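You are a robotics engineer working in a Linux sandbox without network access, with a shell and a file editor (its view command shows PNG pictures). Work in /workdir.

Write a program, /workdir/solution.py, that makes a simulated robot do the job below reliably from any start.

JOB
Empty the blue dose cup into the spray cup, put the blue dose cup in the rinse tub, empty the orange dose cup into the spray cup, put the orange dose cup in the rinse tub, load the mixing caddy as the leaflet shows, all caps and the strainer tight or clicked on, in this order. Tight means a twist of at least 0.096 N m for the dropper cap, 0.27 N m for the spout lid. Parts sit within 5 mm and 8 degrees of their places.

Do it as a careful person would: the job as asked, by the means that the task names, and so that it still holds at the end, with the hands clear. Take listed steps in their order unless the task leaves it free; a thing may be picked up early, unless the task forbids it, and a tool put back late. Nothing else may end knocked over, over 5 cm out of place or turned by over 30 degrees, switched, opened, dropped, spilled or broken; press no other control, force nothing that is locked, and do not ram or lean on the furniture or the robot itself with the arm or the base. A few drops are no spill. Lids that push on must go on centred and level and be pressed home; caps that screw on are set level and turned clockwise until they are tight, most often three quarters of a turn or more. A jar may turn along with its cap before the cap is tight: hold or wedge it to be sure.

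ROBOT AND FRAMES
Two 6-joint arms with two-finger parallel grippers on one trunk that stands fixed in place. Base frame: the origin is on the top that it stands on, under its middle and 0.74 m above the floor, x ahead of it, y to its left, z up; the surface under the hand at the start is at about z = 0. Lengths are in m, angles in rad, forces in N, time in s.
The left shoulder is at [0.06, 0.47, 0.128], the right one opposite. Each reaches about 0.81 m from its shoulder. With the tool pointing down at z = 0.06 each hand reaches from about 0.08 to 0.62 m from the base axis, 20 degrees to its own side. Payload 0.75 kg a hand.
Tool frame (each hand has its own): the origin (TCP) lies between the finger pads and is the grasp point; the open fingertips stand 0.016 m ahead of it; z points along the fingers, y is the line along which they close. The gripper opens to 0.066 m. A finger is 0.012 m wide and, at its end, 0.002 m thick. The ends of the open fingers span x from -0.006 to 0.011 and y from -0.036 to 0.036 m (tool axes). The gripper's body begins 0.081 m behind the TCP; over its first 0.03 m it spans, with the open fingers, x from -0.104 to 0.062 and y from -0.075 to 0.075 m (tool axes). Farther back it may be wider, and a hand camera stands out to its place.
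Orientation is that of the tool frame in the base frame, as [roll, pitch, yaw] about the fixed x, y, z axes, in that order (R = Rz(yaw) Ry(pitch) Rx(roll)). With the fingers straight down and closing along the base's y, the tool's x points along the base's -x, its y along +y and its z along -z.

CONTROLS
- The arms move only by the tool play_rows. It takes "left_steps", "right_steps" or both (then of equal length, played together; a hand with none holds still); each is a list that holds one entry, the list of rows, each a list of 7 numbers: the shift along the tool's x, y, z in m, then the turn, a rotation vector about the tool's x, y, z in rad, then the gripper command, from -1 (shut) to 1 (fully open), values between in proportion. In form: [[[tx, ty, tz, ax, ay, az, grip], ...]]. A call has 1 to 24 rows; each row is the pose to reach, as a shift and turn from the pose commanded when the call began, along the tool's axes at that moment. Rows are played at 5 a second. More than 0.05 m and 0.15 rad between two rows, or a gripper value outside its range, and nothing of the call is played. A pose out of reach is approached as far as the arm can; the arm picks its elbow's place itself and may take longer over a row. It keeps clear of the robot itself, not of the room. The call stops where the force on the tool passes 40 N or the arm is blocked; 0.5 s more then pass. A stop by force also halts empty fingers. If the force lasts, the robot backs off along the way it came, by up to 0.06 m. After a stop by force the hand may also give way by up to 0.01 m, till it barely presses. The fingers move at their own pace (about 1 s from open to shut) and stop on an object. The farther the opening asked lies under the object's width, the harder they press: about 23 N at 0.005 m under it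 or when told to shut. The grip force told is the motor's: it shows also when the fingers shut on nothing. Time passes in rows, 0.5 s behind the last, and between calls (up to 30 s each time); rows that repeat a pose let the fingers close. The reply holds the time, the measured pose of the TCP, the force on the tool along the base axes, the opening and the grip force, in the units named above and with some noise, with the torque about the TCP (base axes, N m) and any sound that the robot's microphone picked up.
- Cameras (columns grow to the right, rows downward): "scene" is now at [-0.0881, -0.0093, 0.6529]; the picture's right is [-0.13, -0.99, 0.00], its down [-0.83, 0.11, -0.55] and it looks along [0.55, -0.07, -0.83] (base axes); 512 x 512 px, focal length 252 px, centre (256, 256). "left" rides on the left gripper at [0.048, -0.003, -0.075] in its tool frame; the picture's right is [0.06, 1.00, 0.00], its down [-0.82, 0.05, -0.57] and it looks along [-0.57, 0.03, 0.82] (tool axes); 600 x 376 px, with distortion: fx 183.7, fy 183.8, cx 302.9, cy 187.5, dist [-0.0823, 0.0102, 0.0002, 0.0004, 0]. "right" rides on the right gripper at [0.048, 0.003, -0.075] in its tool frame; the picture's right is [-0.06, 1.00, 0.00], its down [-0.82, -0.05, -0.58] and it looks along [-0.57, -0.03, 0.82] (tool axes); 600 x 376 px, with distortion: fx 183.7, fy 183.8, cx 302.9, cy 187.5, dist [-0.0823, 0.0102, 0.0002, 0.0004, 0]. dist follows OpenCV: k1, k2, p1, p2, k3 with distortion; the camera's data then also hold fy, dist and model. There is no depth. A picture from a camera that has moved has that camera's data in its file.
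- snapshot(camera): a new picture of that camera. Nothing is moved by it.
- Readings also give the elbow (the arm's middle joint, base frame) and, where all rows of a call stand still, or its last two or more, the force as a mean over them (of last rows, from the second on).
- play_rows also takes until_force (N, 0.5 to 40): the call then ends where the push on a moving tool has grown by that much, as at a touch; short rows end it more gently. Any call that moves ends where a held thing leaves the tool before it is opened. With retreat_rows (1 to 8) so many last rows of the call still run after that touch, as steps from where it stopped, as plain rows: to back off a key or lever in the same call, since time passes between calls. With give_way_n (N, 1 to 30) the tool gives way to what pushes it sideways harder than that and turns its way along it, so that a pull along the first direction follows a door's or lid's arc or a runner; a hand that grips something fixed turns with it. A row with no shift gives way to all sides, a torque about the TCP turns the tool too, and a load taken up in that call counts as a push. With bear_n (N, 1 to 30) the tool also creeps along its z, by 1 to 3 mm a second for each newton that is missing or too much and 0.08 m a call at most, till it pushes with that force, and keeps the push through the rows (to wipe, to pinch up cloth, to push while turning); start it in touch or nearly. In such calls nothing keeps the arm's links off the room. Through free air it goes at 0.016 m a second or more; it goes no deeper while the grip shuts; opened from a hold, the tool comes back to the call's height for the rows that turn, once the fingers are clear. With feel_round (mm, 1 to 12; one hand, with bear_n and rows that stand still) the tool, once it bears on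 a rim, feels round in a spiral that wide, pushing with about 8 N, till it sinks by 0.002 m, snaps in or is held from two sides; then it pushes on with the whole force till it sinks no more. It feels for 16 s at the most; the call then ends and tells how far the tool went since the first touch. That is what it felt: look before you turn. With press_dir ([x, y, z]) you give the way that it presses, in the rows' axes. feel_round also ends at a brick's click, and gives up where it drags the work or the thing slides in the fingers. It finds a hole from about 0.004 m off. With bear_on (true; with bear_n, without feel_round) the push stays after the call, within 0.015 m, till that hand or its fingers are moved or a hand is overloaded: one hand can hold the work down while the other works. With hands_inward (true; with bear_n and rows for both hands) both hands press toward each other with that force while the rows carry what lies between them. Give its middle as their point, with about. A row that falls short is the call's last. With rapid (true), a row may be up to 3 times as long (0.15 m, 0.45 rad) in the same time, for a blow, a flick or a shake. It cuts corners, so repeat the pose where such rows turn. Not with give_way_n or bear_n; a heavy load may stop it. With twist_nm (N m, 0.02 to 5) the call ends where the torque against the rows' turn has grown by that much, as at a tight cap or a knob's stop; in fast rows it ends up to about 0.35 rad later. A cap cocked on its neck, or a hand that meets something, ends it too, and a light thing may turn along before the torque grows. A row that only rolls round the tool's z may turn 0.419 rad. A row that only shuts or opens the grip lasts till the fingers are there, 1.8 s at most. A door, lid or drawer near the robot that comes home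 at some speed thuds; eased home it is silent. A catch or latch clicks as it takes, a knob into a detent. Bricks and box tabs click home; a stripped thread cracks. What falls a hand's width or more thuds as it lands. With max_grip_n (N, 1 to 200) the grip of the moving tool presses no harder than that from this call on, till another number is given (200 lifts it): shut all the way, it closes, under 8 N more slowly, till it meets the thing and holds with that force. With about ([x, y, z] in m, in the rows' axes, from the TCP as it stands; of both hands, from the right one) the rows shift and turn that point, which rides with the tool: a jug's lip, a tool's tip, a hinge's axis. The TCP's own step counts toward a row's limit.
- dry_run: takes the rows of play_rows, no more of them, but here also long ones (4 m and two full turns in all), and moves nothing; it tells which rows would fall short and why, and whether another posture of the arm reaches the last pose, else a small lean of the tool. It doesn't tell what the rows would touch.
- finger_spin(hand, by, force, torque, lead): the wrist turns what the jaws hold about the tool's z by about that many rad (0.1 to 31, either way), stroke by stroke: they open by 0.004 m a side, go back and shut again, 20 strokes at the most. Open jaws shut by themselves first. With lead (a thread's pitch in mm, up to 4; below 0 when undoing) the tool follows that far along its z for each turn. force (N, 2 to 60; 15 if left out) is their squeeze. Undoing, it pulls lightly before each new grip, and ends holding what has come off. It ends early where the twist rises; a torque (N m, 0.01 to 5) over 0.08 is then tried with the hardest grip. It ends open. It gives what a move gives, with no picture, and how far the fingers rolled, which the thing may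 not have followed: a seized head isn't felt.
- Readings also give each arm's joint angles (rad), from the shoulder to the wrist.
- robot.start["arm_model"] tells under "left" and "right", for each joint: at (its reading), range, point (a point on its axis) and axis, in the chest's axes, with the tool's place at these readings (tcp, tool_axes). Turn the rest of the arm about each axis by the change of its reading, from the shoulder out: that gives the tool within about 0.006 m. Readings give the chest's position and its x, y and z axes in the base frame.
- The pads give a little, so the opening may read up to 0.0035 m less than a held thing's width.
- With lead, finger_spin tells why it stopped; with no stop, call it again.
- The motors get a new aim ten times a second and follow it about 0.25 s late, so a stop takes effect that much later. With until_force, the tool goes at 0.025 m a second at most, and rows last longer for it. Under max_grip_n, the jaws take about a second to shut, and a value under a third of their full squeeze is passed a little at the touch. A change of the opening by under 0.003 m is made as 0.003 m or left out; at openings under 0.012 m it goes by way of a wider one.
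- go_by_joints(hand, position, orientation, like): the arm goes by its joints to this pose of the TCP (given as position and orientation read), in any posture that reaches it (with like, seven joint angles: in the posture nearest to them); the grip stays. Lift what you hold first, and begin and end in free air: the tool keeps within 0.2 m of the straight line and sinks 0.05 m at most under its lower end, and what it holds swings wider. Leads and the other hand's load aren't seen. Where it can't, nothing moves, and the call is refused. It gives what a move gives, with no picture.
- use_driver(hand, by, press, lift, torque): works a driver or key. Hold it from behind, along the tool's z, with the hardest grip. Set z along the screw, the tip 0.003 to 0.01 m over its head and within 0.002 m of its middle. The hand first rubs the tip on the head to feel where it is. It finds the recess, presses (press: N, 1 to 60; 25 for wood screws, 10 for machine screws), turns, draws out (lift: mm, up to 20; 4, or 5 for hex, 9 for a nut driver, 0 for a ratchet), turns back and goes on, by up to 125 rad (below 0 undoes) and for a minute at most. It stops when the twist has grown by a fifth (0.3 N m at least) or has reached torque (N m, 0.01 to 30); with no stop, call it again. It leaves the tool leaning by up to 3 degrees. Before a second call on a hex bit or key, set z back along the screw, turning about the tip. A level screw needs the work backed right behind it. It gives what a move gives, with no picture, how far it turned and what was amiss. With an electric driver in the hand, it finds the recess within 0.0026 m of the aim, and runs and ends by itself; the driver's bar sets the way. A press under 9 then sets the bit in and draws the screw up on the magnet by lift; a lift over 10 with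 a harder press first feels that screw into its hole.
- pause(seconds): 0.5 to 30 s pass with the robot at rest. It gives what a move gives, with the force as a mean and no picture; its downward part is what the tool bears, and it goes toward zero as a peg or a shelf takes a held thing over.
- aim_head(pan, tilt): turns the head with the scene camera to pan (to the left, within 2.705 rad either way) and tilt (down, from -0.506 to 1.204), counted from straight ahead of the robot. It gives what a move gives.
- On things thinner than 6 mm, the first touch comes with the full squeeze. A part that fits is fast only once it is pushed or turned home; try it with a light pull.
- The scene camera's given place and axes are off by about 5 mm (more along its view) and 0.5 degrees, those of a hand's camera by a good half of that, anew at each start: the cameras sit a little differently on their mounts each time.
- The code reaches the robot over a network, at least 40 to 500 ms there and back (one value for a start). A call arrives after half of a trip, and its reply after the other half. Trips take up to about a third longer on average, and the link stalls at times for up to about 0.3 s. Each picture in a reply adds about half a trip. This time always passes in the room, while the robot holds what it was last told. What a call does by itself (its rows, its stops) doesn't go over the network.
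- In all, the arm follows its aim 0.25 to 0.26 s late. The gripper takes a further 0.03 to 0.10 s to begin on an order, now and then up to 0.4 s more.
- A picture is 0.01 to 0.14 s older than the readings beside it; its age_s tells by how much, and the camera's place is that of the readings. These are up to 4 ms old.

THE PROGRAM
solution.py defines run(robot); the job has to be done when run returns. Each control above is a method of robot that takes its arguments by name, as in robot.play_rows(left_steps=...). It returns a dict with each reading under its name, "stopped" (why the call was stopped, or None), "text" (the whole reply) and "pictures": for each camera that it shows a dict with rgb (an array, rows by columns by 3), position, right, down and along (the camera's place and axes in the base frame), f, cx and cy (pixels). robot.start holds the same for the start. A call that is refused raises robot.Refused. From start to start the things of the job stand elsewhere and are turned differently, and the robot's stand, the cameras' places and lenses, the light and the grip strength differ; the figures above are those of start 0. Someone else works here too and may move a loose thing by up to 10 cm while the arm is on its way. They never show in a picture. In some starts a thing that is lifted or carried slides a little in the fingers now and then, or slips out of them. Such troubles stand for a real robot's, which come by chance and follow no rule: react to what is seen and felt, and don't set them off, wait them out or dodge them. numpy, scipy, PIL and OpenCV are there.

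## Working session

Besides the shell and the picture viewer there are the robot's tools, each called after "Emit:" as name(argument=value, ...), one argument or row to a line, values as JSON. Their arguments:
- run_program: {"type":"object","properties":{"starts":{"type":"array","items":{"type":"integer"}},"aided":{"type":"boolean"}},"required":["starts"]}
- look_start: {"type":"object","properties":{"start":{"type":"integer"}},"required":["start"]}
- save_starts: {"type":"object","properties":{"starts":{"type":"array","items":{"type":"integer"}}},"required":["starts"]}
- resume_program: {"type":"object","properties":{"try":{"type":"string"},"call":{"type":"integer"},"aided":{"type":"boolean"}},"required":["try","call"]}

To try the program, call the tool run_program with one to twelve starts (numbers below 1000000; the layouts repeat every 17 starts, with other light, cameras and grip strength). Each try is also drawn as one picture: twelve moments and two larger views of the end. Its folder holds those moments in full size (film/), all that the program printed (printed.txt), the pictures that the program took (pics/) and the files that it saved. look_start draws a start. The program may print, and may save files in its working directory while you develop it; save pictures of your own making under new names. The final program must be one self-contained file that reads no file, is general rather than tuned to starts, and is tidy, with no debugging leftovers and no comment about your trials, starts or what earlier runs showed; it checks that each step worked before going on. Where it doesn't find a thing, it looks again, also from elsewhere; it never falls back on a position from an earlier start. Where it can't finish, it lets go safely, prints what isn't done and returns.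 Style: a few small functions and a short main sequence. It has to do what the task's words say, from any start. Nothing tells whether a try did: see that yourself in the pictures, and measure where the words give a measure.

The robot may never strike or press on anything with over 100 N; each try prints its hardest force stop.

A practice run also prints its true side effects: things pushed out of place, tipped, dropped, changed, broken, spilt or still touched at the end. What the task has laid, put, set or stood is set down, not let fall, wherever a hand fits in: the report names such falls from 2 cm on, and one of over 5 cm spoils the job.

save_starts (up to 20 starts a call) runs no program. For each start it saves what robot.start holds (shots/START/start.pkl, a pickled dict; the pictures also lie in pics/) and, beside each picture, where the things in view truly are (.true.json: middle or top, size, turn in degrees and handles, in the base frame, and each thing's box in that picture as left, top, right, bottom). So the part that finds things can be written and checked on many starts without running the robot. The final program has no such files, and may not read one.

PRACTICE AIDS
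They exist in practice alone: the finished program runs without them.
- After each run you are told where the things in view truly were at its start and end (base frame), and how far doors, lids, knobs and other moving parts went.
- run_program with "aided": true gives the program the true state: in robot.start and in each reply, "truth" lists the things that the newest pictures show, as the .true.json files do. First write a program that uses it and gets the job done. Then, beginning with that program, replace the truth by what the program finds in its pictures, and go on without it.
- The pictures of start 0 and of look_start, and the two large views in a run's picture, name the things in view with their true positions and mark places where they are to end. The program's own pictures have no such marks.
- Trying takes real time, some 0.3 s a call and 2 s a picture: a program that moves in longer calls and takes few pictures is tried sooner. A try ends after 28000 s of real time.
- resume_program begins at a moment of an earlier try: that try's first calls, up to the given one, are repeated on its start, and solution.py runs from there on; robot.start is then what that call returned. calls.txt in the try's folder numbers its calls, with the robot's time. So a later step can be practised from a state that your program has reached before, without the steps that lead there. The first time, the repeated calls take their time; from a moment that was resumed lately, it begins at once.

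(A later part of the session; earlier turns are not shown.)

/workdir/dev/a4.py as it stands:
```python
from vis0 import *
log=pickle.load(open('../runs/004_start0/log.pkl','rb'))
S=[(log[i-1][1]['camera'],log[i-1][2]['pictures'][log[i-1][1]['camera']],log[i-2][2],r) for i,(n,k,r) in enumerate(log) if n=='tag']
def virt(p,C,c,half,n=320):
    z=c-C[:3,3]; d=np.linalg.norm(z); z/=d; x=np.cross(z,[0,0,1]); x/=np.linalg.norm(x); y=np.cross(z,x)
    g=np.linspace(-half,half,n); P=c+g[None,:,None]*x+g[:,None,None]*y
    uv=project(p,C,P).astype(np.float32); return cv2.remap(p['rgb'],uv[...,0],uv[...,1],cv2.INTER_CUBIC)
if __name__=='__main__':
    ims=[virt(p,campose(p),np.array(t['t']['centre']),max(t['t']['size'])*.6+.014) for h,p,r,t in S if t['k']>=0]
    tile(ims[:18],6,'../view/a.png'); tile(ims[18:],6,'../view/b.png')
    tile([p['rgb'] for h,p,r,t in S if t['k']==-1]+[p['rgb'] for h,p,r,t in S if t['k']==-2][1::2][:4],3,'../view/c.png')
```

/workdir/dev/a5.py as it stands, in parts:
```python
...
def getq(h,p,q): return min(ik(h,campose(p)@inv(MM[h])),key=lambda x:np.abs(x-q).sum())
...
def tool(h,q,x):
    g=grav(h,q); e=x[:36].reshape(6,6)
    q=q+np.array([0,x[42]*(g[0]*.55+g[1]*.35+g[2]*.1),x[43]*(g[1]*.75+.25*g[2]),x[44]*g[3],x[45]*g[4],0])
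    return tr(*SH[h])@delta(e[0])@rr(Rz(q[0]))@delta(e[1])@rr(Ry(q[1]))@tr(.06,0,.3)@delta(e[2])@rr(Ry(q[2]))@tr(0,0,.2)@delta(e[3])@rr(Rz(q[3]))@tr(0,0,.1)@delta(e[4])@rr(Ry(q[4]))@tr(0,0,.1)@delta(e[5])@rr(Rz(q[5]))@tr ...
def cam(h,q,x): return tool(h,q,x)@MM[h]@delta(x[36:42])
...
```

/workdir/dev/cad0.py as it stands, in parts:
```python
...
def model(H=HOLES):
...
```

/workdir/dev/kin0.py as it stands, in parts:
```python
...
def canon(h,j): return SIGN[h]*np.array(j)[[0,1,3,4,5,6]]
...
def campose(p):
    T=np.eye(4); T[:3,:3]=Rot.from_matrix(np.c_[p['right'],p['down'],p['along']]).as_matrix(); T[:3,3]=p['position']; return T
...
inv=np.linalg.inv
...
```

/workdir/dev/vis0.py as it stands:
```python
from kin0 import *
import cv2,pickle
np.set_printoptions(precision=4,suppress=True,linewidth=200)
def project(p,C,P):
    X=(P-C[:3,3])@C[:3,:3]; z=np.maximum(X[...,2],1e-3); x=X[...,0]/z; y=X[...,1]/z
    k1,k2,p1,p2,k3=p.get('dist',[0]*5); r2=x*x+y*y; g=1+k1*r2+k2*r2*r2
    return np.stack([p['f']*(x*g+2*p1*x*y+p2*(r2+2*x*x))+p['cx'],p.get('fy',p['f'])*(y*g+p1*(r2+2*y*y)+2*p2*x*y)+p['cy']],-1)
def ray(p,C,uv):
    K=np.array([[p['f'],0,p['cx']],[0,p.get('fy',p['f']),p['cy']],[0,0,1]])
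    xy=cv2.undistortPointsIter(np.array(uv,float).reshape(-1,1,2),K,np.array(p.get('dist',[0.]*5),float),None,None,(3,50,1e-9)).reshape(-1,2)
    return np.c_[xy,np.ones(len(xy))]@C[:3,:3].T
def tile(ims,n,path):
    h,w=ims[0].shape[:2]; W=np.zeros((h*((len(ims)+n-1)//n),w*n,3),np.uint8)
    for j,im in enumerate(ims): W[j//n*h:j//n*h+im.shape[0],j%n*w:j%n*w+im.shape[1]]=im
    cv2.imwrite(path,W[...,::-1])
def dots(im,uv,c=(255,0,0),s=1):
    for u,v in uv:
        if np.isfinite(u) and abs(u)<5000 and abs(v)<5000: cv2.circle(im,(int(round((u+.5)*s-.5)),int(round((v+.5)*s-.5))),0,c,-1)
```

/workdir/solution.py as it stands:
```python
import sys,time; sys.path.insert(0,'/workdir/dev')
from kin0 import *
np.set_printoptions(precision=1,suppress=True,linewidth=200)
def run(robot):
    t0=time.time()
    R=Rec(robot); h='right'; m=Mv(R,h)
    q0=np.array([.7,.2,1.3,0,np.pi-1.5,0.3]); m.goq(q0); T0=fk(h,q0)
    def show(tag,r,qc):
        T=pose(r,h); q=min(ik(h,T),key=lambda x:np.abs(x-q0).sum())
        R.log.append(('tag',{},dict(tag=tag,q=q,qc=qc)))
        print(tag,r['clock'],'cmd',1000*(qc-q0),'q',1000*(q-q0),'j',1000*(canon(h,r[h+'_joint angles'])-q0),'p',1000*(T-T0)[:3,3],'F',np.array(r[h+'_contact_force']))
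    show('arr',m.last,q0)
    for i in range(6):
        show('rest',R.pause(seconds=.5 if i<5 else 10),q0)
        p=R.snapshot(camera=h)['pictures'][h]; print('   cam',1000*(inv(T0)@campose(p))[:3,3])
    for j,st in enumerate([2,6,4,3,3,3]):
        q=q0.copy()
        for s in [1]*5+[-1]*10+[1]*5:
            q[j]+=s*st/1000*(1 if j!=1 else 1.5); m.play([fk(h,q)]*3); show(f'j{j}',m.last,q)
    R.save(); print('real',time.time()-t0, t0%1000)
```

```bash
mkdir -p /workdir/src; cd /workdir
cat > src/p1_geometry.py <<'EOF'
"""Pours both dose cups into the spray cup, rinses them and loads the mixing caddy.

All things are known by their shapes and colours. One Kalman filter holds their poses together with
the errors of the arms and cameras, and each picture corrects it through the outlines that it shows.
Grips, paths and pours are chosen by trying many of them against that model.
"""
from dataclasses import dataclass
from functools import lru_cache

import cv2
import numpy as np
from scipy.ndimage import gaussian_filter1d
from scipy.spatial import ConvexHull
from scipy.spatial.transform import Rotation

MM = 0.001
DEG = np.pi / 180
X, Y, Z = 0, 1, 2
UP = np.array([0.0, 0.0, 1.0])


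class Trouble(Exception):
    """A step did not work."""


# ---------------------------------------------------------------- poses (4 x 4, single or stacked)

def shift(x=0.0, y=0.0, z=0.0):
    place = np.stack(np.broadcast_arrays(x, y, z), -1)
    pose = np.tile(np.eye(4), place.shape[:-1] + (1, 1))
    pose[..., :3, 3] = place
    return pose


def turn(axis, angle):
    pose = np.tile(np.eye(4), np.shape(angle) + (1, 1))
    i, j = (axis + 1) % 3, (axis + 2) % 3
    pose[..., i, i] = pose[..., j, j] = np.cos(angle)
    pose[..., j, i], pose[..., i, j] = np.sin(angle), -np.sin(angle)
    return pose


def pose_of(place, rotation):
    pose = shift(*np.moveaxis(np.asarray(place, float), -1, 0))
    pose[..., :3, :3] = rotation
    return pose


def nudge(step):
    """The pose that a shift and a rotation vector make."""
    step = np.asarray(step, float)
    return pose_of(step[..., :3], Rotation.from_rotvec(step[..., 3:]).as_matrix())


def inverse(pose):
    back = np.swapaxes(pose[..., :3, :3], -1, -2)
    return pose_of(-(back @ pose[..., :3, 3:])[..., 0], back)


def gap(start, end):
    """Shift and rotation vector from one pose to another, in the axes of the first."""
    step = inverse(start) @ end
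    return np.concatenate([step[..., :3, 3], Rotation.from_matrix(step[..., :3, :3]).as_rotvec()], -1)


def carry(pose, points):
    return points @ np.swapaxes(pose[..., :3, :3], -1, -2) + pose[..., None, :3, 3]


def adjoint(pose):
    """Takes a small step in the axes of this pose to the same step in the axes of its parent."""
    rotation = pose[:3, :3]
    return np.block([[rotation, np.cross(pose[:3, 3], rotation.T).T], [np.zeros((3, 3)), rotation]])


def norm(vectors):
    return np.sqrt((vectors * vectors).sum(-1))


def unit(vectors):
    return vectors / (norm(vectors)[..., None] + 1e-12)


def along(place, axis, toward=(0.6, 0.64, 0.48)):
    """The pose at a place with its z along an axis and its x as near to a direction as can be."""
    axis = np.broadcast_to(unit(np.asarray(axis, float)), np.shape(place))
    side = unit(np.cross(axis, toward))
    return pose_of(place, np.stack([np.cross(side, axis), side, axis], -1))


def tilt_of(pose):
    return np.arccos(np.clip(pose[..., 2, 2], -1, 1))


def grid(*axes):
    return np.stack(np.meshgrid(*axes, indexing="ij"), -1).reshape(-1, len(axes))


# ---------------------------------------------------------------- the arms' build

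SHOULDERS = {"left": (0.06, 0.47, 0.128), "right": (0.06, -0.47, 0.128)}
JOINT_SIGNS = {"left": np.array([-1, 1, 1, -1, 1, -1]), "right": np.ones(6)}
UPPER_ARM, UPPER_BEND = np.hypot(0.06, 0.3), np.arctan2(0.06, 0.3)
FOREARM, HAND = 0.3, 0.1997
JOINTS_LOW = np.array([-2.6, -1.7, 0.5, -2.9, 0.2, -2.95])
JOINTS_HIGH = np.array([2.6, 1.17, 3.0, 2.9, 2.14, 2.95])
OPENING = 0.066


def camera_mount(side):
    sign = 1 if side == "right" else -1
    rotation = Rotation.from_euler("xyz", [-35.1, 0, 90 + sign * 3.43], degrees=True)
    return pose_of([0.0477, sign * 0.0028, -0.0748], rotation.as_matrix())


def link_poses(q):
    """Poses of elbow, wrist and tool, seen from the shoulder."""
    q = np.moveaxis(q, -1, 0)
    elbow = turn(Z, q[0]) @ turn(Y, q[1]) @ shift(0.06, 0, 0.3) @ turn(Y, q[2])
    wrist = elbow @ shift(z=FOREARM) @ turn(Z, q[3]) @ turn(Y, q[4])
    return elbow, wrist, wrist @ turn(Z, q[5]) @ shift(z=HAND)


def joints_for(tool):
    """Joint angles, with the elbow up, for tool poses seen from the shoulder; a straight arm if too far."""
    wrist = tool[..., :3, 3] - HAND * tool[..., :3, 2]
    waist = np.arctan2(wrist[..., 1], wrist[..., 0])
    cosine = (norm(wrist) ** 2 - UPPER_ARM ** 2 - FOREARM ** 2) / (2 * UPPER_ARM * FOREARM)
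    bend = np.arccos(np.clip(cosine, -1, 1))
    lean = (np.arctan2(norm(wrist[..., :2]), wrist[..., 2])
            - np.arctan2(FOREARM * np.sin(bend), UPPER_ARM + FOREARM * np.cos(bend)))
    rest = turn(Y, -lean - bend) @ turn(Z, -waist) @ tool
    return np.stack([waist, lean - UPPER_BEND, bend + UPPER_BEND, np.arctan2(rest[..., 1, 2], rest[..., 0, 2]),
                     tilt_of(rest), np.arctan2(rest[..., 2, 1], -rest[..., 2, 0])], -1)


def gravity_loads(q):
    """How hard the arm's own weight pulls on each joint, about 1 at the most."""
    upper, fore = q[..., 1] + UPPER_BEND, q[..., 1] + q[..., 2]
    sin_roll, cos_roll, sin_pitch, cos_pitch = np.sin(q[..., 3]), np.cos(q[..., 3]), np.sin(q[..., 4]), np.cos(q[..., 4])
    hand = np.cos(fore) * cos_roll * sin_pitch + np.sin(fore) * cos_pitch
    return np.stack([0 * fore, 0.5 * np.sin(upper) + 0.4 * np.sin(fore) + 0.1 * hand,
                     0.78 * np.sin(fore) + 0.22 * hand, -np.sin(fore) * sin_roll * sin_pitch,
                     np.sin(fore) * cos_roll * cos_pitch + np.cos(fore) * sin_pitch, 0 * fore], -1)
EOF
cd dev; python3 - <<'EOF'
from a5 import *
for s in range(4):
    log=pickle.load(open(f'../runs/005_start{s}/log.pkl','rb')); log=[l for l in log if l[0]!='tag']
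    Ms=np.array([inv(pose(log[i-1][2],'right'))@campose(r['pictures']['right']) for i,(n,k,r) in enumerate(log) if n=='snapshot'])
    print(Ms[:,:3,3].mean(0)*1000,Ms[:,:3,3].std(0)*1000,Rot.from_matrix(Ms[:,:3,:3]).as_euler('xyz',degrees=True).mean(0))
# rectified side views of the parts with a millimetre grid
from a4 import S
X=pickle.load(open('X.pkl','rb'))
ims=[]
for h,p,r,t in S:
    if t['k']<0: continue
    n=t['t']['name']; C=cam(h,getq(h,p,canon(h,r[h+'_joint angles'])),X[h]); c=np.array(t['t']['centre'])
    v=C[:3,3]-c; el=np.arcsin(v[2]/np.linalg.norm(v))
    if not((el<.6 and n in('reducer dropper','gloss dropper','paint dropper','spray cup','spout lid')) or (n=='paint strainer' and el>1)): continue
    s=np.cross([0,0,1],v); s/=np.linalg.norm(s); u=np.array([0,0,1.]); 
    if n=='paint strainer': u=np.cross(v,s); u/=np.linalg.norm(u)
    k=6 if 'dropper' in n else 5 if n=='spray cup' else 5 if n=='spout lid' else 10
    g=(np.arange(320)-160)/k/1000; z=(480-np.arange(960))/k/1000
    if n=='reducer dropper': k=6
    P=c+g[None,:,None]*s+z[:,None,None]*u
    uv=(project(p,C,P)-.5).astype(np.float32); im=cv2.remap(p['rgb'],uv[...,0],uv[...,1],cv2.INTER_CUBIC)
    for j in range(-20,21):
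        if 0<=160+j*10*k<320: im[::8,160+j*10*k]=(255,0,0)
        if 0<=480+j*10*k<960: im[480+j*10*k,::(8 if j else 2)]=(255,0,0)
    ims.append(im); print(n,el,k)
tile(ims,6,'../view/a.png')
EOF
```

```text
[ 47.3792   2.4439 -74.9898] [0.0929 0.2188 0.1347] [-35.0562  -0.0148  93.4469]
[ 47.7766   2.5167 -74.7695] [0.0919 0.0681 0.0473] [-35.1444  -0.0464  93.469 ]
[ 47.2404   2.3041 -74.8154] [0.1071 0.0625 0.1295] [-35.0312  -0.0706  93.3795]
[ 47.3035   2.8995 -74.7264] [0.149  0.1294 0.0913] [-35.138    0.0575  93.4325]
spray cup 0.35827376400801575 5
reducer dropper 0.289933979922271 6
gloss dropper 0.43572347817502877 6
paint dropper 0.34490957496283536 6
spout lid 0.3984070206794344 5
paint strainer 1.1871854765221581 10
```

View /workdir/view/a.png

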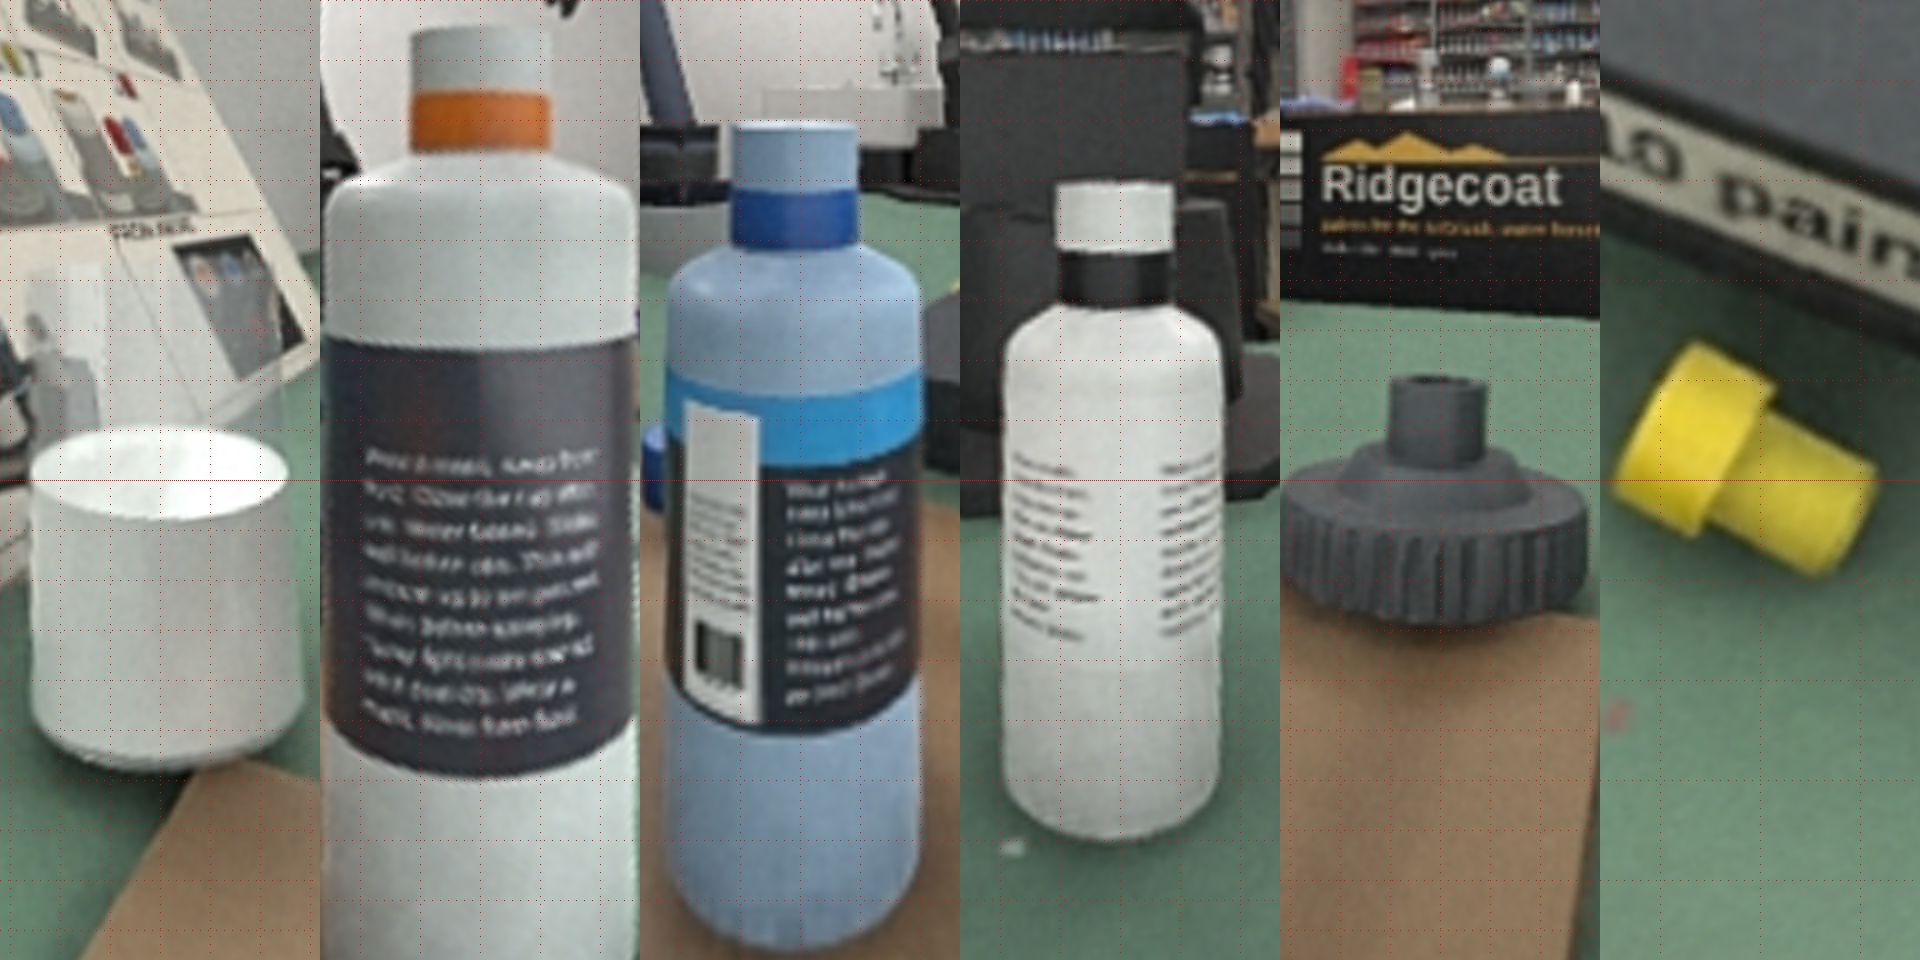

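```bash
cd /workdir; ls; ls dev src runs; cat src/p1_geometry.py
```

```text
dev
pics
runs
shots
solution.py
src
start0
view
dev:
D.pkl
X.pkl
__pycache__
a1.py
a2.py
a3.py
a4.py
a5.py
a6.py
a7.py
cad0.py
kin0.py
mask_left.npy
mask_right.npy
vis0.py

runs:
002_start0
003_start0
004_start0
005_start0
005_start1
005_start2
005_start3

src:
p1_geometry.py
"""Pours both dose cups into the spray cup, rinses them and loads the mixing caddy.

All things are known by their shapes and colours. One Kalman filter holds their poses together with
the errors of the arms and cameras, and each picture corrects it through the outlines that it shows.
Grips, paths and pours are chosen by trying many of them against that model.
"""
from dataclasses import dataclass
from functools import lru_cache

import cv2
import numpy as np
from scipy.ndimage import gaussian_filter1d
from scipy.spatial import ConvexHull
from scipy.spatial.transform import Rotation

MM = 0.001
DEG = np.pi / 180
X, Y, Z = 0, 1, 2
UP = np.array([0.0, 0.0, 1.0])


class Trouble(Exception):
    """A step did not work."""


# ---------------------------------------------------------------- poses (4 x 4, single or stacked)

def shift(x=0.0, y=0.0, z=0.0):
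    place = np.stack(np.broadcast_arrays(x, y, z), -1)
    pose = np.tile(np.eye(4), place.shape[:-1] + (1, 1))
    pose[..., :3, 3] = place
    return pose


def turn(axis, angle):
    pose = np.tile(np.eye(4), np.shape(angle) + (1, 1))
    i, j = (axis + 1) % 3, (axis + 2) % 3
    pose[..., i, i] = pose[..., j, j] = np.cos(angle)
    pose[..., j, i], pose[..., i, j] = np.sin(angle), -np.sin(angle)
    return pose


def pose_of(place, rotation):
    pose = shift(*np.moveaxis(np.asarray(place, float), -1, 0))
    pose[..., :3, :3] = rotation
    return pose


def nudge(step):
    """The pose that a shift and a rotation vector make."""
    step = np.asarray(step, float)
    return pose_of(step[..., :3], Rotation.from_rotvec(step[..., 3:]).as_matrix())


def inverse(pose):
    back = np.swapaxes(pose[..., :3, :3], -1, -2)
    return pose_of(-(back @ pose[..., :3, 3:])[..., 0], back)


def gap(start, end):
    """Shift and rotation vector from one pose to another, in the axes of the first."""
    step = inverse(start) @ end
    return np.concatenate([step[..., :3, 3], Rotation.from_matrix(step[..., :3, :3]).as_rotvec()], -1)


def carry(pose, points):
    return points @ np.swapaxes(pose[..., :3, :3], -1, -2) + pose[..., None, :3, 3]


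def adjoint(pose):
    """Takes a small step in the axes of this pose to the same step in the axes of its parent."""
    rotation = pose[:3, :3]
    return np.block([[rotation, np.cross(pose[:3, 3], rotation.T).T], [np.zeros((3, 3)), rotation]])


def norm(vectors):
    return np.sqrt((vectors * vectors).sum(-1))


def unit(vectors):
    return vectors / (norm(vectors)[..., None] + 1e-12)


def along(place, axis, toward=(0.6, 0.64, 0.48)):
    """The pose at a place with its z along an axis and its x as near to a direction as can be."""
    axis = np.broadcast_to(unit(np.asarray(axis, float)), np.shape(place))
    side = unit(np.cross(axis, toward))
    return pose_of(place, np.stack([np.cross(side, axis), side, axis], -1))


def tilt_of(pose):
    return np.arccos(np.clip(pose[..., 2, 2], -1, 1))


def grid(*axes):
    return np.stack(np.meshgrid(*axes, indexing="ij"), -1).reshape(-1, len(axes))


# ---------------------------------------------------------------- the arms' build

SHOULDERS = {"left": (0.06, 0.47, 0.128), "right": (0.06, -0.47, 0.128)}
JOINT_SIGNS = {"left": np.array([-1, 1, 1, -1, 1, -1]), "right": np.ones(6)}
UPPER_ARM, UPPER_BEND = np.hypot(0.06, 0.3), np.arctan2(0.06, 0.3)
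FOREARM, HAND = 0.3, 0.1997
JOINTS_LOW = np.array([-2.6, -1.7, 0.5, -2.9, 0.2, -2.95])
JOINTS_HIGH = np.array([2.6, 1.17, 3.0, 2.9, 2.14, 2.95])
OPENING = 0.066


def camera_mount(side):
    sign = 1 if side == "right" else -1
    rotation = Rotation.from_euler("xyz", [-35.1, 0, 90 + sign * 3.43], degrees=True)
    return pose_of([0.0477, sign * 0.0028, -0.0748], rotation.as_matrix())


def link_poses(q):
    """Poses of elbow, wrist and tool, seen from the shoulder."""
    q = np.moveaxis(q, -1, 0)
    elbow = turn(Z, q[0]) @ turn(Y, q[1]) @ shift(0.06, 0, 0.3) @ turn(Y, q[2])
    wrist = elbow @ shift(z=FOREARM) @ turn(Z, q[3]) @ turn(Y, q[4])
    return elbow, wrist, wrist @ turn(Z, q[5]) @ shift(z=HAND)


def joints_for(tool):
    """Joint angles, with the elbow up, for tool poses seen from the shoulder; a straight arm if too far."""
    wrist = tool[..., :3, 3] - HAND * tool[..., :3, 2]
    waist = np.arctan2(wrist[..., 1], wrist[..., 0])
    cosine = (norm(wrist) ** 2 - UPPER_ARM ** 2 - FOREARM ** 2) / (2 * UPPER_ARM * FOREARM)
    bend = np.arccos(np.clip(cosine, -1, 1))
    lean = (np.arctan2(norm(wrist[..., :2]), wrist[..., 2])
            - np.arctan2(FOREARM * np.sin(bend), UPPER_ARM + FOREARM * np.cos(bend)))
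    rest = turn(Y, -lean - bend) @ turn(Z, -waist) @ tool
    return np.stack([waist, lean - UPPER_BEND, bend + UPPER_BEND, np.arctan2(rest[..., 1, 2], rest[..., 0, 2]),
                     tilt_of(rest), np.arctan2(rest[..., 2, 1], -rest[..., 2, 0])], -1)


def gravity_loads(q):
    """How hard the arm's own weight pulls on each joint, about 1 at the most."""
    upper, fore = q[..., 1] + UPPER_BEND, q[..., 1] + q[..., 2]
    sin_roll, cos_roll, sin_pitch, cos_pitch = np.sin(q[..., 3]), np.cos(q[..., 3]), np.sin(q[..., 4]), np.cos(q[..., 4])
    hand = np.cos(fore) * cos_roll * sin_pitch + np.sin(fore) * cos_pitch
    return np.stack([0 * fore, 0.5 * np.sin(upper) + 0.4 * np.sin(fore) + 0.1 * hand,
                     0.78 * np.sin(fore) + 0.22 * hand, -np.sin(fore) * sin_roll * sin_pitch,
                     np.sin(fore) * cos_roll * cos_pitch + np.cos(fore) * sin_pitch, 0 * fore], -1)
```

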